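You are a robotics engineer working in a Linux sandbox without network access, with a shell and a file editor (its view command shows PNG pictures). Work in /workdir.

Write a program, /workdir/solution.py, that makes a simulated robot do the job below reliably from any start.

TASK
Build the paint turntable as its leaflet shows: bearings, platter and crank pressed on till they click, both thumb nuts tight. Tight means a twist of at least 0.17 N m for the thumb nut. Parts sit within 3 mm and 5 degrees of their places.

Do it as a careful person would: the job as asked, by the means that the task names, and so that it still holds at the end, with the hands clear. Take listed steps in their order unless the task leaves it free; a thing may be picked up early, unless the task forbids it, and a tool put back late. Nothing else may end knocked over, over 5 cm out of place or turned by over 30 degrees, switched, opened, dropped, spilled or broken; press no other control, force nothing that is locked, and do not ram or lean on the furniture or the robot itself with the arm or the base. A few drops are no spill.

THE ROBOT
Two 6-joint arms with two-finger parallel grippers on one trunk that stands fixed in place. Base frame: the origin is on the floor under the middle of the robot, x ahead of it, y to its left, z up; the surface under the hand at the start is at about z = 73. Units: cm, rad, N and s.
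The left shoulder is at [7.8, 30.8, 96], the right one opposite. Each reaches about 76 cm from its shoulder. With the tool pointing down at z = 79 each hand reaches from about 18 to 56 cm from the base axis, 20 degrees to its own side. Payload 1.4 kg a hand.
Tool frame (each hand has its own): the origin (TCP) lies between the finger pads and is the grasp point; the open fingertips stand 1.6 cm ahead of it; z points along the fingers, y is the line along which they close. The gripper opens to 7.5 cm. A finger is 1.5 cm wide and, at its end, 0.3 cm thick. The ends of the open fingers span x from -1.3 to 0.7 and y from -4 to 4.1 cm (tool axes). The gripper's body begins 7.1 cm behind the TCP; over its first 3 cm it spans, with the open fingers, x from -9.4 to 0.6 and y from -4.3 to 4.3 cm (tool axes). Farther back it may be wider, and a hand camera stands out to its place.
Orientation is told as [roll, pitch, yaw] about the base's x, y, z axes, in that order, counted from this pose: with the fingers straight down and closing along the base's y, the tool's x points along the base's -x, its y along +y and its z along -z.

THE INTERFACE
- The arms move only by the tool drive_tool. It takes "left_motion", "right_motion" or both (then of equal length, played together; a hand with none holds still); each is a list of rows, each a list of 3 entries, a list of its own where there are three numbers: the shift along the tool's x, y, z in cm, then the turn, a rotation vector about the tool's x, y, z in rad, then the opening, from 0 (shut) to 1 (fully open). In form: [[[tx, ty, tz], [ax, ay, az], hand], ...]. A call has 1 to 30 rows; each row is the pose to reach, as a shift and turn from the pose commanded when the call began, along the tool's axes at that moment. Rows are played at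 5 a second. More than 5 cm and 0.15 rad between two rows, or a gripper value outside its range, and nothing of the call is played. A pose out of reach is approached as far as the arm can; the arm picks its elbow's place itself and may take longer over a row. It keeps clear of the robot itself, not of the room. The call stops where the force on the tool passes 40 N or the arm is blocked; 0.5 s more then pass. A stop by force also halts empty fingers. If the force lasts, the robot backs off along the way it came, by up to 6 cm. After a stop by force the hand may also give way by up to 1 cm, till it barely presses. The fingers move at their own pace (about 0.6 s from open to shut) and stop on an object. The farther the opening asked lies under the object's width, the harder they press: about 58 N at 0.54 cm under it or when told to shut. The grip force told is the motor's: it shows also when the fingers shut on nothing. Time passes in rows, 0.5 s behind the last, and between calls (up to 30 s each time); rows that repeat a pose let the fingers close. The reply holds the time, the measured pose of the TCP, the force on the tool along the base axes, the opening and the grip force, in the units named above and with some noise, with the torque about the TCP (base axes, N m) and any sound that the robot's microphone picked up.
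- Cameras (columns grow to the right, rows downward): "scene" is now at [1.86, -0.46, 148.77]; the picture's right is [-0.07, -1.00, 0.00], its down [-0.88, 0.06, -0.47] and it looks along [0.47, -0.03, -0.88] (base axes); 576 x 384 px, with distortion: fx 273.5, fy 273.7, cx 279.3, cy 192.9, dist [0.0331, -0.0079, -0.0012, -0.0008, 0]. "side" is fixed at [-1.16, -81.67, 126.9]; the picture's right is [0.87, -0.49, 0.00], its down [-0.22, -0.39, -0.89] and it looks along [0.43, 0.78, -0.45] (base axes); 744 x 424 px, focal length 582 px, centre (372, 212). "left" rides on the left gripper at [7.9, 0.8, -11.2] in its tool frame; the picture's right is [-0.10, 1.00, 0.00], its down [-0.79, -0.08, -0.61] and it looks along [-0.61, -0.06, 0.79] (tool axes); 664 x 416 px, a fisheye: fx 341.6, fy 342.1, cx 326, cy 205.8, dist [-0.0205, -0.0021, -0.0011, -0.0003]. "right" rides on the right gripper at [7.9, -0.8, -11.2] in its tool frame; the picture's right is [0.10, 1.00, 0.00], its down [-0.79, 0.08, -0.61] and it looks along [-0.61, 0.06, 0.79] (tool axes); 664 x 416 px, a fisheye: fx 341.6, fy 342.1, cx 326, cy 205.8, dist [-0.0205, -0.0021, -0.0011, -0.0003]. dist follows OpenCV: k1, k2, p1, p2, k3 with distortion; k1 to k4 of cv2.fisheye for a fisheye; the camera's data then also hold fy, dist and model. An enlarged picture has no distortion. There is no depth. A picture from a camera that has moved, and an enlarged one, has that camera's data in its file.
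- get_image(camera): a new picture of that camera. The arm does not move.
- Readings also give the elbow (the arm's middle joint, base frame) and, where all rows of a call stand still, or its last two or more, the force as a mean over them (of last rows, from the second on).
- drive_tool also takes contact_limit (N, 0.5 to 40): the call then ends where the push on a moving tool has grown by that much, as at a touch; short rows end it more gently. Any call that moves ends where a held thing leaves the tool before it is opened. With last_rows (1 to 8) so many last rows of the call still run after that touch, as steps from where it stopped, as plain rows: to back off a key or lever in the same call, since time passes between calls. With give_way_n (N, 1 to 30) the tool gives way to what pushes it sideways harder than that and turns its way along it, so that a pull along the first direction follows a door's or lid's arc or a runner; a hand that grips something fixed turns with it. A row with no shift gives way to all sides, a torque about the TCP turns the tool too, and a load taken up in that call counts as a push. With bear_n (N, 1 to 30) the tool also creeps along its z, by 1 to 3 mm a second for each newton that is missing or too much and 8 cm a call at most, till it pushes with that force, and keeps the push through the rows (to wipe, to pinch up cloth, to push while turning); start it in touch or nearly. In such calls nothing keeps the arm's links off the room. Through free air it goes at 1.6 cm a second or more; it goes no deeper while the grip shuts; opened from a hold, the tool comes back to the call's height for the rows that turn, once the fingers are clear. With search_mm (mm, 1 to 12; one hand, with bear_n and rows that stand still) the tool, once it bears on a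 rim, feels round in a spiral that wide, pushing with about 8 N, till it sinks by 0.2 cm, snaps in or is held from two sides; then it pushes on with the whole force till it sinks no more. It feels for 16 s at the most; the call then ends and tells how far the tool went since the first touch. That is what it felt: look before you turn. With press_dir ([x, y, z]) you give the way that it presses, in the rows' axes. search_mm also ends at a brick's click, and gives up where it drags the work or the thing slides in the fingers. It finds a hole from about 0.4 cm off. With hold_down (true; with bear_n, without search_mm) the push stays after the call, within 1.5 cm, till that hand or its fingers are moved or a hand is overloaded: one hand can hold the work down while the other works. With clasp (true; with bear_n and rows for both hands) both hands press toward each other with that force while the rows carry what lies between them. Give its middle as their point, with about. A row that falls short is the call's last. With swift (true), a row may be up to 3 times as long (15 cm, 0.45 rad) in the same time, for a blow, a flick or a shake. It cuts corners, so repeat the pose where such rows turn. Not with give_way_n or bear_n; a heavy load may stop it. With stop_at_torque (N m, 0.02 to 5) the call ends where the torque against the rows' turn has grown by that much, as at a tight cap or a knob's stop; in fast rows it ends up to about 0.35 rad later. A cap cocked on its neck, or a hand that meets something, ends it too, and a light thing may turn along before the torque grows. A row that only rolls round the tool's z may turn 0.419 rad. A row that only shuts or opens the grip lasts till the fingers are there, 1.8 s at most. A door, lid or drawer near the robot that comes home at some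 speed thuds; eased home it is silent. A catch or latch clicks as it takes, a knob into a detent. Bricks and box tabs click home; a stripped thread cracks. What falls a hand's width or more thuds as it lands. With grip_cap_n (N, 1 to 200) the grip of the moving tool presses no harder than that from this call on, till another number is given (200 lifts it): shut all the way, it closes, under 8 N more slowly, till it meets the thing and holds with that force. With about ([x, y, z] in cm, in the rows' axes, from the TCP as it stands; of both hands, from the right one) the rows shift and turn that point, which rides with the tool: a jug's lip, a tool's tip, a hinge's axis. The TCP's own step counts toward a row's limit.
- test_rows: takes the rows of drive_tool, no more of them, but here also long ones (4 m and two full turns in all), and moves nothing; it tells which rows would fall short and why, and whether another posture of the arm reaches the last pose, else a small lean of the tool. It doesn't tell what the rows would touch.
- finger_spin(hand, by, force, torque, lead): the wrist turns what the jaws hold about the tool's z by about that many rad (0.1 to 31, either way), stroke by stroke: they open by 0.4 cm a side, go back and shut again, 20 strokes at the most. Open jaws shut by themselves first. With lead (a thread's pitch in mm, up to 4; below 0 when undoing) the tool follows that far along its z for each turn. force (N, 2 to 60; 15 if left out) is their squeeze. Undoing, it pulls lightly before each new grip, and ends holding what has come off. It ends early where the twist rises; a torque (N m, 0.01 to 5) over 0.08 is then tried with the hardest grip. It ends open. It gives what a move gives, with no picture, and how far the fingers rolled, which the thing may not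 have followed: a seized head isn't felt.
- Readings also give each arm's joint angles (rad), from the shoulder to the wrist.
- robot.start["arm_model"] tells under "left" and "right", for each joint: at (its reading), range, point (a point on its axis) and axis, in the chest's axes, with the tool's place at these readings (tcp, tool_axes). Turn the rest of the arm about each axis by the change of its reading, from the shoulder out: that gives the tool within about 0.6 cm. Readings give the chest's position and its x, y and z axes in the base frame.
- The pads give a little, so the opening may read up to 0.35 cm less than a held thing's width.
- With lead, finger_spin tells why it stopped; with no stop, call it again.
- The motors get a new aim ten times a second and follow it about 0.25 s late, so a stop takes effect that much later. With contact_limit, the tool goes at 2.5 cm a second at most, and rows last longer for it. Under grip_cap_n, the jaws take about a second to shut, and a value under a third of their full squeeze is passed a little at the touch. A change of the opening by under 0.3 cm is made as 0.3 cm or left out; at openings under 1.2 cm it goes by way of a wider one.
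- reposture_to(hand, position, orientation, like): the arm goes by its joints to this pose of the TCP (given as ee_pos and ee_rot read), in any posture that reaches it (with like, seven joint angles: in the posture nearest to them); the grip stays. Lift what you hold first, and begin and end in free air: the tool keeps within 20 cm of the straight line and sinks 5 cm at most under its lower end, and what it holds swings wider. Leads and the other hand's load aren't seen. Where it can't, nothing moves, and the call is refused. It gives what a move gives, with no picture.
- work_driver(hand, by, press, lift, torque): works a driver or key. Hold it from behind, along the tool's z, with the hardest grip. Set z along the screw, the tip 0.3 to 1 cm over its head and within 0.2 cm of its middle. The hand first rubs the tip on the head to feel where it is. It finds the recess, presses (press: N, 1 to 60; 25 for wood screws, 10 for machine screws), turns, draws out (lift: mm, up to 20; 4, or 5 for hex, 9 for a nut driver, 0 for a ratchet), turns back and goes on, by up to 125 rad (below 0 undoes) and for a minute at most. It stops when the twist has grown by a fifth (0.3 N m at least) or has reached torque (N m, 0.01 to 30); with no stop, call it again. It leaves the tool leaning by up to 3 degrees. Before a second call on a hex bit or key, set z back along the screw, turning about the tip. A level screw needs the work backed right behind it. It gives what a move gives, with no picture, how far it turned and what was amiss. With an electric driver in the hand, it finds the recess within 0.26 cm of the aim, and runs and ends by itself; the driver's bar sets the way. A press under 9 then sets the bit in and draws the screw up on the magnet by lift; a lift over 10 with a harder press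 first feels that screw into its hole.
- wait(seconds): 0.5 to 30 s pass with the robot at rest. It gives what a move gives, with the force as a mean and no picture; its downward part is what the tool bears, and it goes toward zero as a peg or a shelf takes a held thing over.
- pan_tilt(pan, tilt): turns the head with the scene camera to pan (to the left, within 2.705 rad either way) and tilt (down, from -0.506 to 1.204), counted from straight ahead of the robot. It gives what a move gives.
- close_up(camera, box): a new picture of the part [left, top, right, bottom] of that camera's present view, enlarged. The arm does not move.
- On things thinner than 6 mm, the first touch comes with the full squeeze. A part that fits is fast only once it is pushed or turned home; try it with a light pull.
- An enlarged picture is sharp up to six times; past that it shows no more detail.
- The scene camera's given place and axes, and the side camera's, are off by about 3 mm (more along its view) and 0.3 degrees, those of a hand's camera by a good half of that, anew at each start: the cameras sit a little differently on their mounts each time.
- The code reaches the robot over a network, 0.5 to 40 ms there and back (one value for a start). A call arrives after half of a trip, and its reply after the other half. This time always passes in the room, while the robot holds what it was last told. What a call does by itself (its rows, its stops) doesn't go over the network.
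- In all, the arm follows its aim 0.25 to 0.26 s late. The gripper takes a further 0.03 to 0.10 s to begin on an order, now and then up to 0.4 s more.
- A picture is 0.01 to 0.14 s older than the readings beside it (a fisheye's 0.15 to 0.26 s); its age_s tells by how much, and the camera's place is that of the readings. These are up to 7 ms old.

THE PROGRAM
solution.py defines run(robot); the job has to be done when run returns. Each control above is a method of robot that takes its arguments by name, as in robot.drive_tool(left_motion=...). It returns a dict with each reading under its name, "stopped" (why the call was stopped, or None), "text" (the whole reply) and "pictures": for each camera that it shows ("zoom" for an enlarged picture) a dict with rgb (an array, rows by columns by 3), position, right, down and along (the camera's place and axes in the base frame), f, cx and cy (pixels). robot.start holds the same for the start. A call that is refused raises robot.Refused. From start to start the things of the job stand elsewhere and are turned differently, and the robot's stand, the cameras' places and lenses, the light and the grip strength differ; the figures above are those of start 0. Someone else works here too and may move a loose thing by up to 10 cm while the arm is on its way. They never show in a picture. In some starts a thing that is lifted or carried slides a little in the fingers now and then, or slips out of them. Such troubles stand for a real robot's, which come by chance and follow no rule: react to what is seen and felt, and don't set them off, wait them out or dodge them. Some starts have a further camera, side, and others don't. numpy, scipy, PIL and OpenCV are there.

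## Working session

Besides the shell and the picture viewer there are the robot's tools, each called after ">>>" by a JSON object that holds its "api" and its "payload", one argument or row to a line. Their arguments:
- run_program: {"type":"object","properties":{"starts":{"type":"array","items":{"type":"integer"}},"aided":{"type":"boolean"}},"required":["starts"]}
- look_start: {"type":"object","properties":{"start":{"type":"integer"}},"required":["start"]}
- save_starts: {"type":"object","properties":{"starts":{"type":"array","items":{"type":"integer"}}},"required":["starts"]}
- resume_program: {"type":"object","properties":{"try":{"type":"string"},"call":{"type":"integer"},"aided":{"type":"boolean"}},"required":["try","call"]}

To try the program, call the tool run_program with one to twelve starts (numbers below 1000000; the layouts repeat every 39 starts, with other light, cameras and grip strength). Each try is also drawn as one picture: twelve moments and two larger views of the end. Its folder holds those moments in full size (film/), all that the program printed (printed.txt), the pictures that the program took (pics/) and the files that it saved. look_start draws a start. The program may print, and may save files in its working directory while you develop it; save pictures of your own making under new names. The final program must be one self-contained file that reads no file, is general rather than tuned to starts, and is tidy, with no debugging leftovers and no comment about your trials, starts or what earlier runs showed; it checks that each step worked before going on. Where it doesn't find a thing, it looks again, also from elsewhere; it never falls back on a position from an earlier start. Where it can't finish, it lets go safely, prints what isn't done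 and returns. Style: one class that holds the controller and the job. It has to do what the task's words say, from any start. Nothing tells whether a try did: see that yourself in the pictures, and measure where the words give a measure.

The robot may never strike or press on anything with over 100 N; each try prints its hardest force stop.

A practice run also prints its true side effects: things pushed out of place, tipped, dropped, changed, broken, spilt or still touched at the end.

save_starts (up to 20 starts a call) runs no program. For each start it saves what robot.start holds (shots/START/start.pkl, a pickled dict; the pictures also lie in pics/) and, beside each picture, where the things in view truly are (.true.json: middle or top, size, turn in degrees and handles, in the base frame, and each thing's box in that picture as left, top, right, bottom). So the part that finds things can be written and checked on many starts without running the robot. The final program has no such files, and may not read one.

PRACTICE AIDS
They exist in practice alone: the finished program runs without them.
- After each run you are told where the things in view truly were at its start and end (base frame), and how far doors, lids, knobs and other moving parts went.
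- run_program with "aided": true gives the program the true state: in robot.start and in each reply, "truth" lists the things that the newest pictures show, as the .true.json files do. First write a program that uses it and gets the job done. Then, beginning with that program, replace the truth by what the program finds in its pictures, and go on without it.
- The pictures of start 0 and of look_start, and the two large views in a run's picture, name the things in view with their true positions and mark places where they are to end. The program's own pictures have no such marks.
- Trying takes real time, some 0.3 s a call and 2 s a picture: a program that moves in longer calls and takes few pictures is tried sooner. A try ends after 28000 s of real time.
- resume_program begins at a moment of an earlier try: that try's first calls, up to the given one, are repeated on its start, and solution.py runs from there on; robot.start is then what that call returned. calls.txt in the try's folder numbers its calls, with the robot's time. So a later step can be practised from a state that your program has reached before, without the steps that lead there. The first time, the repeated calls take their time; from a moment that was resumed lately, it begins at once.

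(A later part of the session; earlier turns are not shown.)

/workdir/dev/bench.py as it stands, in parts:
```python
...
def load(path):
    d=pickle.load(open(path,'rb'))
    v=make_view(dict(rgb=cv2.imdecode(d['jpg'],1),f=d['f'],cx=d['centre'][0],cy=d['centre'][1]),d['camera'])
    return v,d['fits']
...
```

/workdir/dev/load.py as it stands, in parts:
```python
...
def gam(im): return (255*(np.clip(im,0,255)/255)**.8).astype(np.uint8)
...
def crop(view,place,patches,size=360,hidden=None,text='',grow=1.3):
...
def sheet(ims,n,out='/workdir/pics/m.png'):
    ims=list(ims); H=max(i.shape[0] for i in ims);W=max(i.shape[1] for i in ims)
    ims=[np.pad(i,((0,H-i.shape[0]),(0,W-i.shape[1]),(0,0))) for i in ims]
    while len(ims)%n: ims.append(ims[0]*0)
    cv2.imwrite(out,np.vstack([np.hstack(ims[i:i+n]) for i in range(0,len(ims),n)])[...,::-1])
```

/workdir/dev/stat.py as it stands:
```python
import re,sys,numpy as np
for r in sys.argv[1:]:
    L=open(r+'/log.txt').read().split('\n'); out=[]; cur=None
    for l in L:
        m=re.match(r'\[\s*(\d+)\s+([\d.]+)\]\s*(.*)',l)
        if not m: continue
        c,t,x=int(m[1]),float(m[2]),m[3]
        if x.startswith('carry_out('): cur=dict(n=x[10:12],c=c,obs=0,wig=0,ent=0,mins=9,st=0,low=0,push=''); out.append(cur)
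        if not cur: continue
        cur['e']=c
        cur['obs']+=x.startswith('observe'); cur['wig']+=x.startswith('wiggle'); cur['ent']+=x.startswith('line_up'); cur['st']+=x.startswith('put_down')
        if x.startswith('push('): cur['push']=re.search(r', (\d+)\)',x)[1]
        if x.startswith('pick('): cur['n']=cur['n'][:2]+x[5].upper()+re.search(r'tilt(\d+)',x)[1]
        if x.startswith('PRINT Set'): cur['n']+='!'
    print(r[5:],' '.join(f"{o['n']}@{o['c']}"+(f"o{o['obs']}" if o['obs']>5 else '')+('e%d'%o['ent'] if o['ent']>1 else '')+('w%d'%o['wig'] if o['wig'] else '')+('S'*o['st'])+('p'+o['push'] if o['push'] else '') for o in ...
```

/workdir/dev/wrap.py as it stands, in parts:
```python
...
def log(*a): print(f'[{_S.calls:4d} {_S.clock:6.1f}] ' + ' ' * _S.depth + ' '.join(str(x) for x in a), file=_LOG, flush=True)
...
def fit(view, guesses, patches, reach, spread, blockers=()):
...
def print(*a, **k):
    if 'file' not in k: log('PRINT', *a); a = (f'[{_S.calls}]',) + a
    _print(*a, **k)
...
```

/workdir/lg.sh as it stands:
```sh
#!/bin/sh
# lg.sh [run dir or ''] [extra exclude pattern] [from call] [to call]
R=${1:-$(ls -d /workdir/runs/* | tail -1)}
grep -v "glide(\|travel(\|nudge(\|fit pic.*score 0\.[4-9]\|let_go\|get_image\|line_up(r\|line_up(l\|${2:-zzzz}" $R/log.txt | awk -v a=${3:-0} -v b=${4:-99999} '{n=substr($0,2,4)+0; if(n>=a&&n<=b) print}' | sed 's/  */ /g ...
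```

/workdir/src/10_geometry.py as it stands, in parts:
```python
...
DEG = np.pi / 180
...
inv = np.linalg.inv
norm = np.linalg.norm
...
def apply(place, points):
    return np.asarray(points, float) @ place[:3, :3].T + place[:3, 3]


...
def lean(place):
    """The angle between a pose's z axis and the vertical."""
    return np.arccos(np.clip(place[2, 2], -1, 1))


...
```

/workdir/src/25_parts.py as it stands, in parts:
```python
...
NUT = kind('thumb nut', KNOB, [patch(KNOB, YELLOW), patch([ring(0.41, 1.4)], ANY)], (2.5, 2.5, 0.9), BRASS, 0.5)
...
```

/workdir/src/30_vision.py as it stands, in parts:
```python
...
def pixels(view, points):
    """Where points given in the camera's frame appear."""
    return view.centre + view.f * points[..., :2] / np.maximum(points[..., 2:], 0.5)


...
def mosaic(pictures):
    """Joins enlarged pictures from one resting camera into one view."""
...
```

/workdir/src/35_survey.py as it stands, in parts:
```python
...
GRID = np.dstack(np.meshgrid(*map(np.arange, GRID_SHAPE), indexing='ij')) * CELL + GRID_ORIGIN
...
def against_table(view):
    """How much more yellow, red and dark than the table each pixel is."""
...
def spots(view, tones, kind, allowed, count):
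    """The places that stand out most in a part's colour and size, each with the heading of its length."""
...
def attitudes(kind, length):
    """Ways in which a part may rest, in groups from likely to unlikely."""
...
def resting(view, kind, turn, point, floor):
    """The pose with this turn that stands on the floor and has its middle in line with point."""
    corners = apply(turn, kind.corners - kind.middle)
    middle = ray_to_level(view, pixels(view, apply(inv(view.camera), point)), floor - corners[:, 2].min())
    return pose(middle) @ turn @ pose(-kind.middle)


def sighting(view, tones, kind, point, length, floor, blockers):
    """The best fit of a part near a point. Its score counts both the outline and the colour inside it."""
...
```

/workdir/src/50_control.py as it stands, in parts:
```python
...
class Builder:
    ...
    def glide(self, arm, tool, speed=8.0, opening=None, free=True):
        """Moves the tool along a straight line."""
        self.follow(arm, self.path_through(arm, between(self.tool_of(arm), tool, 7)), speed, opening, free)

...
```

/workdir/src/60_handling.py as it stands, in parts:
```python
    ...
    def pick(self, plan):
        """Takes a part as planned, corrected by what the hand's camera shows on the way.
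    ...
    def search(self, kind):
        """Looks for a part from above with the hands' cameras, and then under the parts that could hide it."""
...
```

>>> {"api": "run_program", "payload": {
  "starts": [1,21,26,5,3,35,37]
}}

```text
start 1: the program ran to its end; ended at 2059 s after 1395 calls; force stops 0; side effects: none; picture: runs/038_start1/film.png
truly, at the start (base frame, cm): turntable base middle [57.8, -7.4, 75.8], turned -98.0 degrees; blue gear middle [67.0, -9.0, 76.0], turned -90.0 degrees; yellow gear middle [63.1, 11.8, 74.7], turned 141.0 degrees; green gear middle [48.1, -23.2, 75.3], turned 145.0 degrees; spacer sleeve middle [70.4, 10.1, 74.0], turned -75.0 degrees; spacer sleeve middle [40.0, 5.0, 74.0], turned -110.0 degrees; clear cover middle [42.0, -9.3, 74.6], turned -90.0 degrees; ball bearing middle [39.2, 14.1, 73.4], turned 11.0 degrees; ball bearing middle [35.9, -7.6, 73.4], turned -3.0 degrees; ball bearing middle [48.2, 0.1, 73.4], turned 171.0 degrees; thumb nut middle [39.4, -32.7, 73.7], turned -126.0 degrees; thumb nut middle [45.1, -29.0, 73.7], turned 30.0 degrees; white platter middle [47.9, 10.9, 74.0], turned 174.0 degrees; red crank middle [48.1, -12.1, 73.9], turned 65.0 degrees; blue pipe middle [46.5, -38.5, 78.1], turned 90.0 degrees; white pipe middle [51.5, -38.5, 78.1], turned 90.0 degrees
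truly, at the end (base frame, cm): turntable base middle [57.4, -5.9, 75.8], turned -97.0 degrees; blue gear middle [58.0, -1.7, 76.5], turned -108.0 degrees; yellow gear middle [57.4, -6.4, 75.8], turned 123.0 degrees; green gear middle [56.9, -9.7, 76.5], turned 138.0 degrees; spacer sleeve middle [56.2, -15.3, 75.6], turned -178.0 degrees; spacer sleeve middle [58.7, 3.4, 75.6], turned -89.0 degrees; clear cover middle [57.4, -6.0, 77.0], turned -97.0 degrees; ball bearing middle [56.9, -9.7, 74.5], turned -19.0 degrees; ball bearing middle [57.4, -6.3, 74.5], turned 1.0 degrees; ball bearing middle [58.0, -1.7, 74.5], turned 94.0 degrees; thumb nut middle [56.2, -15.3, 78.1], turned -39.0 degrees; thumb nut middle [58.6, 3.4, 78.1], turned -19.0 degrees; white platter middle [58.0, -1.7, 78.7], turned -168.0 degrees; red crank middle [55.9, -8.9, 79.1], turned 138.0 degrees; blue valve middle [43.2, -55.6, 76.2], turned -145.0 degrees; orange valve middle [43.0, -62.8, 76.2], turned -110.0 degrees
[443] Setback: a pose lies beyond the left arm.
[550] Setback: the sleeve is not where it was.
[703] Setback: the right arm stopped: stopped in row 6 (right hand): the held thing left the tool; the commanded pose is now the measured one.
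[1395] The turntable is built.

start 21: the program ran to its end; ended at 1526 s after 1023 calls; force stops 0; side effects: none; picture: runs/038_start21/film.png
truly, at the start (base frame, cm): turntable base middle [46.6, -5.8, 75.8], turned -107.0 degrees; blue gear middle [62.1, -35.5, 75.3], turned 152.0 degrees; yellow gear middle [51.6, -31.6, 74.7], turned -174.0 degrees; green gear middle [34.1, 5.1, 74.3], turned 48.0 degrees; spacer sleeve middle [36.9, -18.7, 74.0], turned -80.0 degrees; spacer sleeve middle [42.8, -28.7, 74.0], turned -48.0 degrees; clear cover middle [32.0, -9.3, 74.6], turned -90.0 degrees; ball bearing middle [37.4, -1.1, 73.4], turned -146.0 degrees; ball bearing middle [26.6, 7.1, 73.4], turned 79.0 degrees; ball bearing middle [57.8, 6.0, 73.4], turned -113.0 degrees; thumb nut middle [49.6, -22.1, 73.7], turned 50.0 degrees; thumb nut middle [29.5, -25.8, 73.7], turned 25.0 degrees; white platter middle [57.7, 15.2, 74.0], turned 104.0 degrees; red crank middle [36.9, -31.5, 73.9], turned -155.0 degrees; blue pipe middle [36.5, -38.5, 78.1], turned 90.0 degrees; white pipe middle [41.5, -38.5, 78.1], turned 90.0 degrees
truly, at the end (base frame, cm): turntable base middle [46.4, -5.6, 75.8], turned -105.0 degrees; blue gear middle [47.4, -1.5, 76.5], turned 167.0 degrees; yellow gear middle [46.3, -6.0, 75.8], turned -176.0 degrees; green gear middle [45.3, -9.4, 76.5], turned -45.0 degrees; spacer sleeve middle [43.9, -14.8, 75.6], turned -124.0 degrees; spacer sleeve middle [48.8, 3.4, 75.6], turned 63.0 degrees; clear cover middle [46.3, -5.7, 77.0], turned -105.0 degrees; ball bearing middle [46.3, -6.0, 74.5], turned 162.0 degrees; ball bearing middle [47.5, -1.5, 74.5], turned 115.0 degrees; ball bearing middle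 [45.4, -9.3, 74.5], turned -150.0 degrees; thumb nut middle [48.8, 3.5, 78.1], turned 46.0 degrees; thumb nut middle [43.9, -14.8, 78.1], turned 1.0 degrees; white platter middle [47.4, -1.5, 78.7], turned 52.0 degrees; red crank middle [44.1, -9.7, 79.1], turned -165.0 degrees; blue valve middle [33.2, -55.6, 76.2], turned -145.0 degrees; orange valve middle [33.0, -62.8, 76.2], turned -110.0 degrees
[572] Setback: the thumb nut is not where it was.
[629] Setback: the left arm stopped: out of reach.
[653] Setback: the left arm stopped: out of reach.
[676] Setback: the left arm stopped: out of reach.
[1023] The turntable is built.

start 26: the program ran to its end; ended at 1364 s after 966 calls; force stops 0; side effects: none; picture: runs/038_start26/film.png
truly, at the start (base frame, cm): turntable base middle [37.0, -0.3, 75.8], turned 89.0 degrees; blue gear middle [40.6, -20.2, 75.3], turned 177.0 degrees; yellow gear middle [50.1, 16.8, 74.7], turned -168.0 degrees; green gear middle [38.2, -27.0, 75.3], turned -79.0 degrees; spacer sleeve middle [20.5, 21.7, 74.0], turned -171.0 degrees; spacer sleeve middle [35.0, 20.8, 74.0], turned 83.0 degrees; clear cover middle [27.0, -4.3, 74.6], turned -90.0 degrees; ball bearing middle [37.4, 15.9, 73.4], turned 156.0 degrees; ball bearing middle [44.3, 3.0, 73.4], turned 13.0 degrees; ball bearing middle [49.2, 9.0, 73.4], turned -126.0 degrees; thumb nut middle [20.8, -15.7, 73.7], turned -67.0 degrees; thumb nut middle [33.0, -18.0, 73.7], turned -67.0 degrees; white platter middle [27.3, 12.2, 74.0], turned 22.0 degrees; red crank middle [53.9, -23.3, 73.9], turned -176.0 degrees; blue pipe middle [31.5, -33.5, 78.1], turned 90.0 degrees; white pipe middle [36.5, -33.5, 78.1], turned 90.0 degrees
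truly, at the end (base frame, cm): turntable base middle [37.0, -0.3, 75.8], turned 89.0 degrees; blue gear middle [36.9, -4.6, 76.5], turned 172.0 degrees; yellow gear middle [37.0, 0.1, 75.8], turned 131.0 degrees; green gear middle [37.1, 3.5, 76.5], turned -114.0 degrees; spacer sleeve middle [37.3, 9.1, 75.6], turned -113.0 degrees; spacer sleeve middle [36.9, -9.8, 75.6], turned -82.0 degrees; clear cover middle [37.1, -0.4, 77.0], turned 89.0 degrees; ball bearing middle [36.9, -4.6, 74.5], turned -174.0 degrees; ball bearing middle [37.0, 0.0, 74.5], turned -23.0 degrees; ball bearing middle [37.1, 3.5, 74.5], turned -166.0 degrees; thumb nut middle [22.6, -14.3, 74.2], turned -46.0 degrees; thumb nut middle [36.8, -9.8, 78.1], turned -98.0 degrees; white platter middle [44.6, 17.7, 74.0], turned -83.0 degrees; red crank middle [53.9, -23.3, 73.9], turned -176.0 degrees; orange valve middle [28.0, -57.8, 76.2], turned -110.0 degrees; blue valve middle [28.2, -50.6, 76.2], turned -145.0 degrees
[670] Setback: the right arm stopped: stopped in row 6 (right hand): the held thing left the tool; the commanded pose is now the measured one.
[725] Setback: no thumb nut is in sight.
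[771] Setback: no thumb nut is in sight.
[821] Setback: no thumb nut is in sight.
[869] Setback: no thumb nut is in sight.
[920] Setback: no thumb nut is in sight.
[966] Setback: no thumb nut is in sight.
[966] Not done: thumb nut, platter, crank.

start 5: the program ran to its end; ended at 1504 s after 999 calls; force stops 0; side effects: none; picture: runs/038_start5/film.png
truly, at the start (base frame, cm): turntable base middle [47.1, -19.6, 75.8], turned 101.0 degrees; blue gear middle [62.0, -14.0, 76.0], turned -90.0 degrees; yellow gear middle [46.8, 3.2, 74.7], turned 74.0 degrees; green gear middle [64.7, -38.2, 75.3], turned -122.0 degrees; spacer sleeve middle [37.0, -0.5, 74.0], turned 147.0 degrees; spacer sleeve middle [52.6, 12.5, 74.0], turned -168.0 degrees; clear cover middle [37.0, -14.3, 74.6], turned -90.0 degrees; ball bearing middle [29.4, 5.0, 73.4], turned 124.0 degrees; ball bearing middle [58.1, -1.0, 73.4], turned -87.0 degrees; ball bearing middle [41.0, 5.5, 73.4], turned 174.0 degrees; thumb nut middle [34.5, -36.9, 73.7], turned 75.0 degrees; thumb nut middle [48.0, -2.8, 73.7], turned -77.0 degrees; white platter middle [65.6, -5.9, 74.1], turned -64.0 degrees; red crank middle [55.4, -35.7, 73.9], turned -167.0 degrees; blue pipe middle [41.5, -43.5, 78.1], turned 90.0 degrees; white pipe middle [46.5, -43.5, 78.1], turned 90.0 degrees
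truly, at the end (base frame, cm): turntable base middle [46.9, -19.6, 75.8], turned 101.0 degrees; blue gear middle [47.7, -23.8, 76.5], turned -100.0 degrees; yellow gear middle [46.9, -19.2, 75.8], turned 133.0 degrees; green gear middle [46.2, -15.9, 76.5], turned -136.0 degrees; spacer sleeve middle [48.7, -28.9, 75.6], turned 96.0 degrees; spacer sleeve middle [45.2, -10.3, 75.6], turned -147.0 degrees; clear cover middle [47.0, -19.6, 77.0], turned 101.0 degrees; ball bearing middle [47.7, -23.8, 74.5], turned 26.0 degrees; ball bearing middle [46.2, -15.9, 74.5], turned -99.0 degrees; ball bearing middle [46.9, -19.2, 74.5], turned -166.0 degrees; thumb nut middle [48.7, -28.9, 78.1], turned 164.0 degrees; thumb nut middle [45.2, -10.3, 78.1], turned -20.0 degrees; white platter middle [47.7, -23.8, 78.7], turned -100.0 degrees; red crank middle [45.3, -16.7, 79.1], turned -136.0 degrees; blue valve middle [38.2, -60.6, 76.2], turned -145.0 degrees; stop cap middle [39.5, -54.0, 74.5], turned 90.0 degrees
[999] The turntable is built.

start 3: the program ran to its end; ended at 576 s after 480 calls; force stops 0; side effects: none; picture: runs/038_start3/film.png
truly, at the start (base frame, cm): turntable base middle [46.4, -12.9, 75.8], turned -88.0 degrees; blue gear middle [58.2, -7.2, 75.5], turned -128.0 degrees; yellow gear middle [29.2, -22.1, 74.7], turned -61.0 degrees; green gear middle [57.2, 1.9, 75.3], turned -126.0 degrees; spacer sleeve middle [68.3, 11.4, 74.0], turned -156.0 degrees; spacer sleeve middle [59.7, 9.2, 74.0], turned -19.0 degrees; clear cover middle [37.0, -14.3, 74.6], turned -90.0 degrees; ball bearing middle [65.0, 2.5, 73.4], turned -13.0 degrees; ball bearing middle [56.4, -7.1, 73.4], turned -139.0 degrees; ball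 bearing middle [33.0, -0.5, 73.4], turned 152.0 degrees; thumb nut middle [47.5, -34.8, 73.7], turned -41.0 degrees; thumb nut middle [56.0, -15.4, 73.7], turned 114.0 degrees; white platter middle [42.3, 5.8, 74.0], turned -116.0 degrees; red crank middle [57.2, -28.9, 73.9], turned -57.0 degrees; blue pipe middle [41.5, -43.5, 78.1], turned 90.0 degrees; white pipe middle [46.5, -43.5, 78.1], turned 90.0 degrees
truly, at the end (base frame, cm): turntable base middle [46.4, -12.9, 75.8], turned -88.0 degrees; blue gear middle [46.3, -8.6, 76.5], turned 124.0 degrees; yellow gear middle [46.5, -13.3, 75.8], turned -28.0 degrees; green gear middle [61.5, 7.7, 74.5], turned 176.0 degrees; spacer sleeve middle [57.0, 2.9, 74.0], turned 180.0 degrees; spacer sleeve middle [52.1, 7.9, 74.0], turned -45.0 degrees; clear cover middle [37.0, -14.3, 74.6], turned -90.0 degrees; ball bearing middle [46.5, -13.3, 74.5], turned -11.0 degrees; ball bearing middle [46.6, -16.7, 74.5], turned -148.0 degrees; ball bearing middle [46.3, -8.6, 74.5], turned 65.0 degrees; thumb nut middle [47.5, -34.8, 73.7], turned -41.0 degrees; thumb nut middle [56.0, -15.4, 73.7], turned 114.0 degrees; white platter middle [42.3, 5.8, 74.0], turned -116.0 degrees; red crank middle [57.2, -28.9, 73.9], turned -57.0 degrees; blue valve middle [38.2, -60.6, 76.2], turned -145.0 degrees; stop cap middle [39.5, -54.0, 74.5], turned 90.0 degrees
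[377] Setback: the fingers miss the green gear.
[445] Setback: the green gear is out of reach.
[452] Setback: the green gear is out of reach.
[459] Setback: the green gear is out of reach.
[466] Setback: the green gear is out of reach.
[473] Setback: the green gear is out of reach.
[480] Setback: the green gear is out of reach.
[480] Not done: green gear, sleeve, sleeve, cover, thumb nut, thumb nut, platter, crank.

start 35: the program ran to its end; ended at 1372 s after 902 calls; force stops 0; side effects: none; picture: runs/038_start35/film.png
truly, at the start (base frame, cm): turntable base middle [49.2, -17.8, 75.8], turned 115.0 degrees; blue gear middle [62.0, -14.0, 76.0], turned -90.0 degrees; yellow gear middle [46.9, 5.1, 74.7], turned -171.0 degrees; green gear middle [62.6, -34.8, 75.3], turned 179.0 degrees; spacer sleeve middle [39.5, 0.7, 74.0], turned 0.0 degrees; spacer sleeve middle [59.0, 9.8, 74.0], turned -62.0 degrees; clear cover middle [37.0, -14.3, 74.6], turned -90.0 degrees; ball bearing middle [32.4, -4.4, 73.4], turned 172.0 degrees; ball bearing middle [44.0, -2.3, 73.4], turned -22.0 degrees; ball bearing middle [63.3, 3.0, 73.4], turned 7.0 degrees; thumb nut middle [66.2, -26.7, 73.7], turned 72.0 degrees; thumb nut middle [53.8, -1.8, 73.7], turned 98.0 degrees; white platter middle [34.4, 9.1, 74.0], turned -18.0 degrees; red crank middle [56.3, -35.4, 73.9], turned -47.0 degrees; blue pipe middle [41.5, -43.5, 78.1], turned 90.0 degrees; white pipe middle [46.5, -43.5, 78.1], turned 90.0 degrees
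truly, at the end (base frame, cm): turntable base middle [48.6, -18.0, 75.8], turned 117.0 degrees; blue gear middle [50.6, -21.8, 76.5], turned -84.0 degrees; yellow gear middle [48.5, -17.7, 75.8], turned -172.0 degrees; green gear middle [46.9, -14.6, 76.5], turned -148.0 degrees; spacer sleeve middle [53.0, -26.4, 75.6], turned -77.0 degrees; spacer sleeve middle [44.3, -9.6, 75.6], turned -52.0 degrees; clear cover middle [48.6, -18.0, 77.0], turned 118.0 degrees; ball bearing middle [48.4, -17.7, 74.5], turned 73.0 degrees; ball bearing middle [50.6, -21.8, 74.5], turned -63.0 degrees; ball bearing middle [46.9, -14.6, 74.5], turned 15.0 degrees; thumb nut middle [44.3, -9.6, 78.1], turned 69.0 degrees; thumb nut middle [53.0, -26.4, 78.1], turned 97.0 degrees; white platter middle [50.6, -21.8, 78.7], turned -25.0 degrees; red crank middle [48.1, -15.1, 79.1], turned -22.0 degrees; blue valve middle [38.2, -60.6, 76.2], turned -145.0 degrees; stop cap middle [39.5, -54.0, 74.5], turned 90.0 degrees
[902] The turntable is built.

start 37: the program ran to its end; ended at 1335 s after 873 calls; force stops 0; side effects: none; picture: runs/038_start37/film.png
truly, at the start (base frame, cm): turntable base middle [47.1, 0.6, 75.8], turned -92.0 degrees; blue gear middle [67.4, 1.0, 75.3], turned 97.0 degrees; yellow gear middle [55.5, 16.5, 74.7], turned -169.0 degrees; green gear middle [48.2, 18.6, 75.3], turned 170.0 degrees; spacer sleeve middle [43.5, 19.8, 74.0], turned 167.0 degrees; spacer sleeve middle [32.2, 12.7, 74.0], turned 112.0 degrees; clear cover middle [37.0, 0.8, 74.6], turned -90.0 degrees; ball bearing middle [39.2, 16.4, 73.4], turned -27.0 degrees; ball bearing middle [55.0, 24.0, 73.4], turned 158.0 degrees; ball bearing middle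 [38.8, 23.9, 73.4], turned 164.0 degrees; thumb nut middle [34.3, -14.8, 73.7], turned 29.0 degrees; thumb nut middle [45.7, -17.6, 73.7], turned -114.0 degrees; white platter middle [63.5, 23.0, 74.0], turned -171.0 degrees; red crank middle [67.4, -9.6, 73.9], turned -122.0 degrees; blue valve middle [38.2, -45.6, 76.2], turned -145.0 degrees; orange valve middle [38.1, -52.8, 76.2], turned -110.0 degrees
truly, at the end (base frame, cm): turntable base middle [47.5, 0.5, 75.8], turned -91.0 degrees; blue gear middle [47.6, 4.8, 76.5], turned 33.0 degrees; yellow gear middle [47.4, 0.1, 75.8], turned -156.0 degrees; green gear middle [47.4, -3.3, 76.5], turned 116.0 degrees; spacer sleeve middle [47.7, 10.0, 75.6], turned -156.0 degrees; spacer sleeve middle [47.2, -9.0, 75.6], turned -60.0 degrees; clear cover middle [47.4, 0.5, 77.0], turned -91.0 degrees; ball bearing middle [47.5, 0.1, 74.5], turned -67.0 degrees; ball bearing middle [47.4, -3.3, 74.5], turned -174.0 degrees; ball bearing middle [47.6, 4.8, 74.5], turned 13.0 degrees; thumb nut middle [47.7, 10.0, 78.1], turned 15.0 degrees; thumb nut middle [47.2, -8.9, 78.1], turned -130.0 degrees; white platter middle [47.6, 4.8, 78.7], turned -28.0 degrees; red crank middle [67.4, -9.6, 73.9], turned -122.0 degrees; leaflet middle [83.8, 5.3, 86.3], turned -93.0 degrees; orange pipe middle [56.5, -28.5, 78.1], turned 90.0 degrees
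[864] Setback: a pose lies beyond the right arm.
[865] Setback: a pose lies beyond the right arm.
[866] Setback: a pose lies beyond the right arm.
[867] Setback: a pose lies beyond the right arm.
[868] Setback: a pose lies beyond the right arm.
[869] Setback: a pose lies beyond the right arm.
[870] Setback: a pose lies beyond the right arm.
[871] Setback: a pose lies beyond the right arm.
[872] Setback: a pose lies beyond the right arm.
[873] Setback: a pose lies beyond the right arm.
[873] Not done: crank.
```

```bash
cd /workdir; python dev/stat.py runs/038* | cut -c1-330; ./lg.sh runs/038_start37 zzz 845 866 | tail -30
```

```text
038_start1 beR32@41o6p14 beR24@112p21 beR24@164p21 blR46@228 yeL40@278o7w1 grR16@337o8w1 slL32!@396o6w1S slL32@464o8 slL46!@542 slR24@562o7S coR25@653 thR40!@692 thR40@716o8w1 thR8@1041 plR32@1220Sp21 crR24@1296SSp21 real 3413 cpu 133 rss 257
038_start21 beR0@42o6p21 beR8@121p14 beL24@176p14 blR24@233 yeR8@274o7 grR34@327o10w1S slR24@437w1 slR0@479 coR8@520 thR24!@568 thR24!@584 th!@641 th!@665 th@689 thR0@752 plL25@903p21 crR1@947Sp14 real 2579 cpu 102 rss 260
038_start26 beL0@41p14 beL8@103p14 beL0@151p21 blR1@198 yeL1@251 grR8@291o9 slL8@346 slL16@381w1 coL7@416o6S thR0@507 thR16!@658 thL1!@682S thL1!@732S thL1!@778S thL1!@828S thL1!@876S thL1!@927S real 2050 cpu 157 rss 234
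038_start3 beR0@41p14 beL46@96p21 beR24@167o8Sp21 blR3@278 yeR3@320 grR31!@365 grL46!@389SS gr!@452 gr!@459 gr!@466 gr!@473 gr!@480 real 798 cpu 79 rss 236
038_start35 beR8@40p21 beR0@85p27 beL40@147p14 blR32@200 yeR8@236o6 grR24@286o6 slR0@334 slL32@376 coR1@427 thR24@469 thR32@599 plR1@742p21 crR0@787SSp21 real 2353 cpu 76 rss 283
038_start37 beL0@43p14 beL8@101p21 beL24@151p14 blR32@199S yeL23@271o8 grL24@333 slL0@375 slR0@410 coR16@451 thL8@494 thR0@621o7 plL1@786Sp14 crR52!!!!!!!!!!@856 real 2341 cpu 76 rss 232
038_start5 beR8@41p21 beR8@85p21 beR32@128p14 blR32@168 yeR9@214o8 grR32@269o7 slR0@320 slL24@362o11e2w1 coR1@456 thR0@508 thR0@666 plR25@800o6Sp21 crR8@892SSp21 real 2595 cpu 91 rss 294
[846 1292.3] observe(left) w 5.42 F [6.4, -4.0, 1.8] part [-4.29 0.07 3.99] lean 0.5 hd -139.1
[846 1292.3] twist_in(left, [47.6 0.49 74.61], platter, [-4.29 0.07 3.99])
[847 1294.5] sink(left, platter, 3.20, -2.22) w 5.42 F [-4.1, 3.0, 0.5] part [-4.25 0.01 3.27] lean 0.3 hd -127.0
[848 1295.6] sink(left, platter, 3.20) w 5.42 F [0.7, -0.5, 0.5] part [-4.3 0.06 3.28] lean 0.3 hd -126.9
[850 1296.6] observe(left) w 5.42 F [1.1, -0.9, 0.2] part [-4.29 0.03 3.31] lean 0.5 hd -126.8
[850 1296.6] push_home(left, [14,21,28])
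[851 1299.7] > drive_tool None heard: snap
[851 1299.7] push(left, 14) w 5.42 F [1.4, -2.0, 4.1] part [-4.33 -0.04 3.1 ] lean 0.6 hd -126.7
[852 1300.6] leave(left, platter)
[856 1305.7] CHECKPOINT 856
[856 1305.7] carry_out(crank)
[856 1305.7] fetch(crank)
[856 1305.7] set_aside([crank], crank)
[856 1305.7] pick(right crank c27.0 w1.6 tilt52 at [69.51 -9.32 74. ] lean 90)
[864 1323.3] !! glide Setback a pose lies beyond the right arm
[864 1323.3] PRINT Setback: a pose lies beyond the right arm.
[864 1323.3] free_hands()
[865 1324.7] !! glide Setback a pose lies beyond the right arm
[865 1324.7] PRINT Setback: a pose lies beyond the right arm.
[865 1324.7] free_hands()
[866 1326.1] !! glide Setback a pose lies beyond the right arm
[866 1326.1] PRINT Setback: a pose lies beyond the right arm.
[866 1326.1] free_hands()
```

```bash
cd /workdir && ./lg.sh runs/038_start3 "observe\|sink(\|lower(" 335 450 | tail -60
```

```text
[358 426.7] leave(right, yellow gear)
[364 432.1] inspect(right, yellow gear) seat -0.50 base [46.5 -13.28 74.61] -88.3 w 2.05
[365 434.2] CHECKPOINT 365
[365 434.2] carry_out(green gear)
[365 434.2] fetch(green gear)
[365 434.2] pick(right green gear c4.6 w1.2 tilt31 at [57.56 1.82 73.01] lean 1)
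[377 449.2] !! pick Setback the fingers miss the green gear
[377 449.2] PRINT Setback: the fingers miss the green gear.
[377 449.2] free_hands()
[381 454.8] > reposture_to None 
[381 454.8] anchor(right) tcp [57.27 1.19 81.87] w 3.99 F [0.3, 1.3, -0.5]
[381 454.8] survey([-0.12,1.04])
[383 461.6] > pan_tilt None 
[389 461.6] collect(ns, arr)
[389 461.6] =collect missing 
[389 461.6] =survey missing base [46.5 -13.28 74.6 ] -88.3
[389 461.6] carry_out(green gear)
[389 461.6] fetch(green gear)
[389 461.6] set_aside([green gear], green gear)
[389 461.6] pick(left sleeve c2.3 w1.6 tilt32 at [59.54 9.25 73. ] lean 0)
[401 483.4] put_down(left, None)
[401 483.4] plan_put_down(left, None) -> [52.14 7.77 75.3 ] w 1.49 F [-1.4, 0.5, -3.2]
[408 494.1] survey()
[410 500.0] > pan_tilt None 
[416 500.0] collect(ns, arr)
[416 500.0] =collect missing 
[416 500.0] =survey missing base [46.5 -13.28 74.6 ] -88.3
[416 500.0] set_aside([green gear], green gear)
[416 500.0] pick(left sleeve c3.8 w1.6 tilt46 at [68.86 11.32 73. ] lean 0)
[430 525.0] put_down(left, None)
[430 525.0] plan_put_down(left, None) -> [56.73 3.13 75.35] w 1.45 F [6.6, -1.7, -3.3]
[437 536.5] survey()
[439 543.1] > pan_tilt None 
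[445 543.1] collect(ns, arr)
[445 543.1] =collect missing 
[445 543.1] =survey missing base [46.5 -13.28 74.6 ] -88.3
[445 543.1] set_aside([green gear], green gear)
[445 543.1] !! set_aside Setback the green gear is out of reach
[445 543.1] PRINT Setback: the green gear is out of reach.
[445 543.1] free_hands()
[445 543.1] survey([0.10,1.00])
[446 549.7] > pan_tilt None 
```

```bash
cd /workdir && awk '{n=substr($0,2,4)+0; if(n>=365&&n<=378) print}' runs/038_start3/log.txt | sed 's/  */ /g' | cut -c1-200; awk '{n=substr($0,2,4)+0; if(n>=856&&n<=865) print}' runs/038_start37/log.txt | sed 's/  */ /g' | cut -c1-200; ls runs/038_start3/v3[67]*.jpg runs/038_start37/v8[56]*.jpg; ls runs/038_start3/pics | tail -8
```

```text
[ 365 434.2] glide(right, [ 46.51 -13.81 83.42], 10.00) tcp [ 46.54 -13.85 83.19] w 2.05 F [-0.6, 0.1, -2.5] err(mm) [ 0.21 -0.32 -2.32] deg [-0. 0. 0.]
[ 365 434.2] CHECKPOINT 365
[ 365 434.2] carry_out(green gear)
[ 365 434.2] fetch(green gear)
[ 365 434.2] pick(right green gear c4.6 w1.2 tilt31 at [57.56 1.82 73.01] lean 1)
[ 366 437.1] travel(right, [0.57 1.07 0.85 0.61 1.56 0.02], 2.98) tcp [57.28 1.56 83. ] w 2.94 F [-9.8, -5.5, 0.0] q [32.88 61.42 48.01 35.54 89.36 0.98] miss [-0.05 -0.01 -0.85 0.71 0.04 -0.15]
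[ 369 439.1] fit pic369 score 0.53 n 235 d(mm) [3.06 0.05 1.16] (deg) [-0.1 -1.84 24.99] at [57.86 1.84 73.12] lean 1.0
[ 370 441.4] glide(right, [57.34 1.56 78.79], 5) tcp [57.61 1.51 78.93] w 2.94 F [1.7, 0.9, 2.7] err(mm) [ 2.72 -0.45 1.41] deg [-0.01 -0.13 0.25]
[ 373 443.4] fit pic373 score 0.54 n 224 d(mm) [-1.24 -0.94 0.02] (deg) [ 0.16 -0.99 -0.14] at [57.8 1.7 73.12] lean 2.0
[ 374 445.5] glide(right, [57.22 1.37 77.18], 5) tcp [56.99 1.15 76.53] w 2.97 F [9.4, 5.7, -1.4] err(mm) [-2.28 -2.22 -6.48] deg [-0.08 0.59 0.18]
[ 375 446.6] nudge(right, [0.1 0. 1.15], [57.7 1.65 76.17]) w 2.94 F [-2.6, -1.3, 0.3] pulses 1 d(mm) [-2.59 -2.23 -7.75] brk [0.83 1.51 0.9 ]
[ 377 449.2] !! pick Setback the fingers miss the green gear
[ 377 449.2] PRINT Setback: the fingers miss the green gear.
[ 377 449.2] free_hands()
[ 856 1305.7] glide(left, [47.79 4.89 85.92], 10.00) tcp [47.86 4.88 85.83] w 6.44 F [-0.5, 0.0, -3.6] err(mm) [ 0.72 -0.11 -0.91] deg [-0.12 -0. 0. ]
[ 856 1305.7] CHECKPOINT 856
[ 856 1305.7] carry_out(crank)
[ 856 1305.7] fetch(crank)
[ 856 1305.7] set_aside([crank], crank)
[ 856 1305.7] pick(right crank c27.0 w1.6 tilt52 at [69.51 -9.32 74. ] lean 90)
[ 858 1313.3] travel(left, [-1.35 0.05 1.8 1.15 1.57 0. ]) tcp [12.05 57.9 97.17] w 6.44 F [2.9, 4.9, 1.8] q [-77.34 2.53 102.8 65.84 89.86 -0.16] miss [ 0.01 -0.34 -0.33 -0.05 -0.14 -0.16]
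[ 859 1319.2] travel(right, [ 0.2 1.36 0.52 0.52 0.94 -0.57], 3.40) tcp [68.32 -9.51 80.02] w 3.43 F [-11.5, -2.2, 1.4] q [ 11.34 77.62 31.2 29.2 53.62 -32.81] miss [-0.01 -0.56 1.47 -0.72 -0.11 -0.22
[ 861 1320.3] fit pic861 score 0.55 n 279 d(mm) [-1.77 0.16 0.94] (deg) [0.25 0.08 1.48] at [69.52 -9.12 74.04] lean 90.4
[ 862 1322.3] glide(right, [68.49 -9.27 76.34], 5) tcp [68.75 -9.36 76.67] w 3.43 F [-11.4, -2.6, 1.5] err(mm) [ 2.6 -0.83 3.33] deg [ 0.45 -0.6 -0.53]
[ 864 1323.3] fit pic864 score 0.45 n 266 d(mm) [-1.77 -3. 0.76] (deg) [-1.28 1.17 3.35] at [69.56 -8.91 73.75] lean 89.2
[ 864 1323.3] !! glide Setback a pose lies beyond the right arm
[ 864 1323.3] PRINT Setback: a pose lies beyond the right arm.
[ 864 1323.3] free_hands()
[ 865 1324.7] !! glide Setback a pose lies beyond the right arm
[ 865 1324.7] PRINT Setback: a pose lies beyond the right arm.
[ 865 1324.7] free_hands()
runs/038_start3/v364.jpg
runs/038_start3/v369.jpg
runs/038_start3/v373.jpg
runs/038_start37/v850.jpg
runs/038_start37/v861.jpg
runs/038_start37/v864.jpg
523_zoom.json
523_zoom.png
524_zoom.json
524_zoom.png
525_zoom.json
525_zoom.png
526_zoom.json
526_zoom.png
```

```bash
cd /workdir && cat > dev/t28.py <<'E'
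import re,glob,numpy as np
np.set_printoptions(precision=1,suppress=True,linewidth=200)
A=[];B=[]
for f in sorted(glob.glob('/workdir/runs/03[568]*/log.txt')):
    L=open(f).read().split('\n'); st=None
    for l in L:
        if 'pick(' in l and '!!' not in l: st=0
        elif st is not None and 'glide(' in l and '], 5) tcp' in l:
            e=[float(x) for x in re.search(r'err\(mm\) \[([^\]]*)\]',l)[1].split()]; t=[float(x) for x in re.search(r'tcp \[([^\]]*)\]',l)[1].split()]
            r=np.hypot(t[0]-7.8,t[1]-(30.8 if 'left' in l else -30.8))
            (A if st==0 else B).append(e+[r]); st+=1
            if st==2: st=None
for X in (np.array(A),np.array(B)):
    for lo,hi in ((0,40),(40,50),(50,57),(57,99)):
        x=X[(X[:,3]>=lo)&(X[:,3]<hi)]; print(lo,hi,len(x),'z',np.percentile(x[:,2],[0,3,10,50,90,97,100]),'xy',np.percentile(np.hypot(x[:,0],x[:,1]),[50,90,100]))
E
python dev/t28.py; awk '{n=substr($0,2,4)+0; if(n>=658&&n<=672) print}' runs/038_start26/log.txt | sed 's/  */ /g' | cut -c1-200; awk '{n=substr($0,2,4)+0; if(n>=692&&n<=704) print}' runs/038_start1/log.txt | sed 's/  */ /g' | cut -c1-200
```

```text
[ 658 929.6] glide(right, [36.89 -9.87 84.95], 10.00) tcp [36.92 -9.92 84.7 ] w 3.83 F [-0.1, -0.4, -2.7] err(mm) [ 0.3 -0.51 -2.56] deg [0.21 0.52 0.1 ]
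[ 658 929.6] CHECKPOINT 658
[ 658 929.6] carry_out(thumb nut)
[ 658 929.6] fetch(thumb nut)
[ 658 929.6] pick(right thumb nut c2.3 w2.4 tilt16 at [ 21.18 -15.73 73. ] lean 0)
[ 659 932.0] travel(right, [0.44 0.36 2.25 0.77 1.37 0.73], 4.20) tcp [ 21.38 -15.87 80.63] w 4.22 F [4.1, 2.5, -2.1] q [ 25.85 20.87 128.94 44.84 78.65 41.94] miss [ 0.45 0.3 -0.24 0.61 0.39 0.07]
[ 662 934.0] fit pic662 score 0.47 n 206 d(mm) [-2.06 -1.69 -3.27] (deg) [-0.03 0.69 0.8 ] at [ 20.97 -15.89 72.67] lean 0.6
[ 663 936.3] glide(right, [ 21.39 -16. 76.52], 5) tcp [ 21.35 -16.2 76.43] w 4.22 F [-0.4, 0.6, 3.1] err(mm) [-0.45 -1.99 -0.84] deg [ 0.19 -0.02 -0.03]
[ 665 937.3] fit pic665 score 0.47 n 208 d(mm) [-0.01 0.36 -0.5 ] (deg) [-0.03 1.51 2.67] at [ 20.97 -15.86 72.62] lean 2.2
[ 666 938.9] glide(right, [ 21.45 -15.96 74.94], 5) tcp [ 21.59 -16. 74.85] w 4.22 F [-4.7, -0.1, 3.1] err(mm) [ 1.45 -0.36 -0.85] deg [ 0.09 -0.11 0.17]
[ 668 941.0] nudge(right, [0.1 0. 1.15], [ 21.01 -15.85 73.87]) w 4.22 F [-0.6, 1.5, 0.1] pulses 2 d(mm) [ 0.2 -0.28 0.51] brk [1.12 1.22 0.9 ]
[ 670 944.5] > drive_tool stopped in row 6 (right hand): the held thing left the tool; the commanded pose is now the measured one stopped in row 6 (right hand): the held thing left the tool; the comma
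[ 670 944.5] !! glide Setback the right arm stopped: stopped in row 6 (right hand): the held thing left the tool; the commanded pose is now the measured one
[ 670 944.5] PRINT Setback: the right arm stopped: stopped in row 6 (right hand): the held thing left the tool; the commanded pose is now the measured one.
[ 670 944.5] free_hands()
[ 672 947.8] glide(right, [ 21.5 -15.98 83.7 ], 5) tcp [ 21.59 -16. 83.65] w 0.0 F [-0.6, 0.8, -3.1] err(mm) [ 0.89 -0.1 -0.56] deg [-0.11 -0. 0. ]
[ 692 857.8] glide(right, [58.18 -7.87 83.83], 10.00) tcp [58.34 -7.87 83.78] w 4.13 F [-1.2, 0.7, -2.4] err(mm) [ 1.65 0.02 -0.52] deg [-0.12 -0. 0. ]
[ 692 857.8] CHECKPOINT 692
[ 692 857.8] carry_out(thumb nut)
[ 692 857.8] fetch(thumb nut)
[ 692 857.8] pick(right thumb nut c7.0 w2.4 tilt40 at [ 45.46 -28.94 73. ] lean 0)
[ 693 861.2] travel(right, [0.22 0.61 1.8 0.7 2.24 1.54], 4.20) tcp [ 45.39 -28.3 80.68] w 4.13 F [6.7, 1.6, -0.7] q [ 12.21 34.73 102.75 40.3 127.79 88.42] miss [-0.32 -0.17 -0.23 0.17 -0.69 0.21]
[ 695 862.2] fit pic695 score 0.63 n 216 d(mm) [-2.55 -0.71 -0.19] (deg) [-1.68 -0.57 1.07] at [ 45.2 -29.01 72.98] lean 1.8
[ 696 864.5] glide(right, [ 45.01 -28.31 76.63], 5) tcp [ 45.04 -28.53 76.56] w 4.13 F [0.6, -0.7, 3.7] err(mm) [ 0.26 -2.22 -0.79] deg [0.24 0.38 0.46]
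[ 698 865.5] fit pic698 score 0.65 n 213 d(mm) [-0.29 0.48 -0.98] (deg) [0.38 0.39 1.25] at [ 45.17 -28.96 72.88] lean 1.3
[ 699 867.2] glide(right, [ 44.99 -28.28 74.94], 5) tcp [ 44.96 -28.39 74.78] w 4.13 F [-2.9, -2.8, 2.2] err(mm) [-0.37 -1.14 -1.58] deg [ 0.18 -0.06 0.03]
[ 701 869.3] nudge(right, [0.1 0. 1.15], [ 45.17 -28.94 74.01]) w 4.13 F [-0.8, -0.7, -1.4] pulses 2 d(mm) [-0.86 -0.49 -1.98] brk [1.1 1.76 0.87]
[ 703 872.9] > drive_tool stopped in row 6 (right hand): the held thing left the tool; the commanded pose is now the measured one stopped in row 6 (right hand): the held thing left the tool; the comma
[ 703 872.9] !! glide Setback the right arm stopped: stopped in row 6 (right hand): the held thing left the tool; the commanded pose is now the measured one
[ 703 872.9] PRINT Setback: the right arm stopped: stopped in row 6 (right hand): the held thing left the tool; the commanded pose is now the measured one.
[ 703 872.9] free_hands()Traceback (most recent call last):
  File "/workdir/dev/t28.py", line 15, in <module>
    x=X[(X[:,3]>=lo)&(X[:,3]<hi)]; print(lo,hi,len(x),'z',np.percentile(x[:,2],[0,3,10,50,90,97,100]),'xy',np.percentile(np.hypot(x[:,0],x[:,1]),[50,90,100]))
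         ~^^^^^
IndexError: too many indices for array: array is 1-dimensional, but 2 were indexed
```

```bash
cd /workdir && sed -i "s/'\], 5) tcp' in l/re.search(r'\\\\], 5\\\\) +tcp',l)/" dev/t28.py && python dev/t28.py; grep -n "^ *67[4-9]\|^ *68[0-3]" runs/038_start26/calls.txt | cut -c1-140 | head -12; ls runs/038_start26/pics | grep -c .; python - <<'E'
import json,glob
for f in sorted(glob.glob('/workdir/runs/038_start26/pics/*zoom.json')):
    j=json.load(open(f))
    if j['position'][2]>140: print(f[-13:-10],end=' ')
print(j)
E
```

```text
0 40 87 z [-3.5 -2.8 -2.1 -0.6  1.   2.4  2.9] xy [1.7 3.2 6.1]
40 50 89 z [-5.9 -4.4 -3.8  0.1  2.1  3.4  3.9] xy [1.5 2.8 4.9]
50 57 40 z [-6.2 -3.  -1.7  0.5  3.3  4.7  5.3] xy [1.8 3.3 3.8]
57 99 22 z [-6.8 -3.7 -1.2  0.6  5.2  7.7 10.9] xy [2.  3.1 6.7]
0 40 79 z [-1.6 -1.4 -1.2 -0.2  1.2  1.7  3. ] xy [1.6 3.1 7.1]
40 50 81 z [-5.1 -3.8 -2.5 -0.2  1.1  1.9  3. ] xy [1.4 2.7 4.7]
50 57 41 z [-4.9 -2.6 -1.3  0.1  2.2  3.1  4.3] xy [1.7 3.2 4.3]
57 99 20 z [-8.7 -7.4 -5.   0.4  3.1  4.3  4.5] xy [1.7 3.  3.4]
674:674 949.5 s reposture_to
675:675 953.3 s drive_tool
676:676 954.3 s pan_tilt
677:677 954.4 s close_up
678:678 954.4 s close_up
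679:679 954.4 s close_up
680:680 954.5 s close_up
681:681 954.5 s close_up
682:682 954.5 s close_up
683:683 963.9 s drive_tool
500
005 006 007 008 009 010 023 024 025 026 027 028 484 485 486 487 488 489 732 733 734 735 736 737 777 778 779 780 781 782 784 785 786 787 788 789 824 825 826 827 828 829 831 832 833 834 835 836 875 876 877 878 879 880 882 883 884 885 886 887 924 925 926 927 928 929 931 932 933 934 935 936 976 977 978 979 980 981 983 984 985 986 987 988 {'position': [43.26, 16.16, 93.34], 'right': [0.395, 0.9187, 0.0081], 'down': [0.5355, -0.2374, 0.8105], 'along': [0.7465, -0.3159, -0.5857], 'f': 424.3, 'cx': 292.8, 'cy': 357.0, 'age_s': 0.25}
```

```bash
cd /workdir && cat >> dev/load.py <<'E'
import json
def scenes(run):
    out=[]
    for f in sorted(glob.glob(f'/workdir/runs/{run}/pics/*zoom.json')):
        j=json.load(open(f))
        if j['position'][2]>140: out.append(f)
    return [out[i:i+6] for i in range(0,len(out),6)]
def pic(f): return dict(json.load(open(f)),rgb=cv2.imread(f[:-4]+'png')[...,::-1])
def scene(run,k): return mosaic([pic(f) for f in scenes(run)[k]])
def around(v,p,r=6,size=360):
    u=pixels(v,apply(inv(v.camera),p)); s=size/2/(r*v.f/norm(v.camera[:3,3]-p))
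    return cv2.warpAffine(gam(v.image),np.array([[s,0,size/2-u[0]*s],[0,s,size/2-u[1]*s]]),(size,size),flags=cv2.INTER_CUBIC)
E
cat > dev/t29.py <<'E'
exec(open('/workdir/dev/load.py').read())
v=scene('038_start26',3); t=against_table(v); p=np.array([22.6,-14.3,74.2])
ims=[around(v,p)]
print(spots(v,t,NUT,np.abs(GRID-[22,-14]).max(2)<8,3))
for turns in attitudes(NUT,0):
    m=fit(v,[resting(v,NUT,x,p,73) for x in turns],NUT.patches,1.2,[.8,.8,.8,.02,.02,.1]); print(m.score,lean(m.place)/DEG); ims.append(crop(v,m.place,NUT.patches))
print(sighting(v,t,NUT,p,0,73,[]).score)
v=scene('038_start3',-1); ims.append(around(v,np.array([61.5,7.7,74.5])))
sheet(ims,4)
E
python dev/t29.py
```

```text
[(array([ 23.  , -14.25,  73.9 ]), np.float64(0.0)), (array([27. , -9.5, 73.9]), np.float64(0.0)), (array([26.  , -6.25, 73.9 ]), np.float64(0.0))]
0.2946307870048892 0.07229763421028887
0.3461512645482686 90.15743523925038
0.3461512645482686
```

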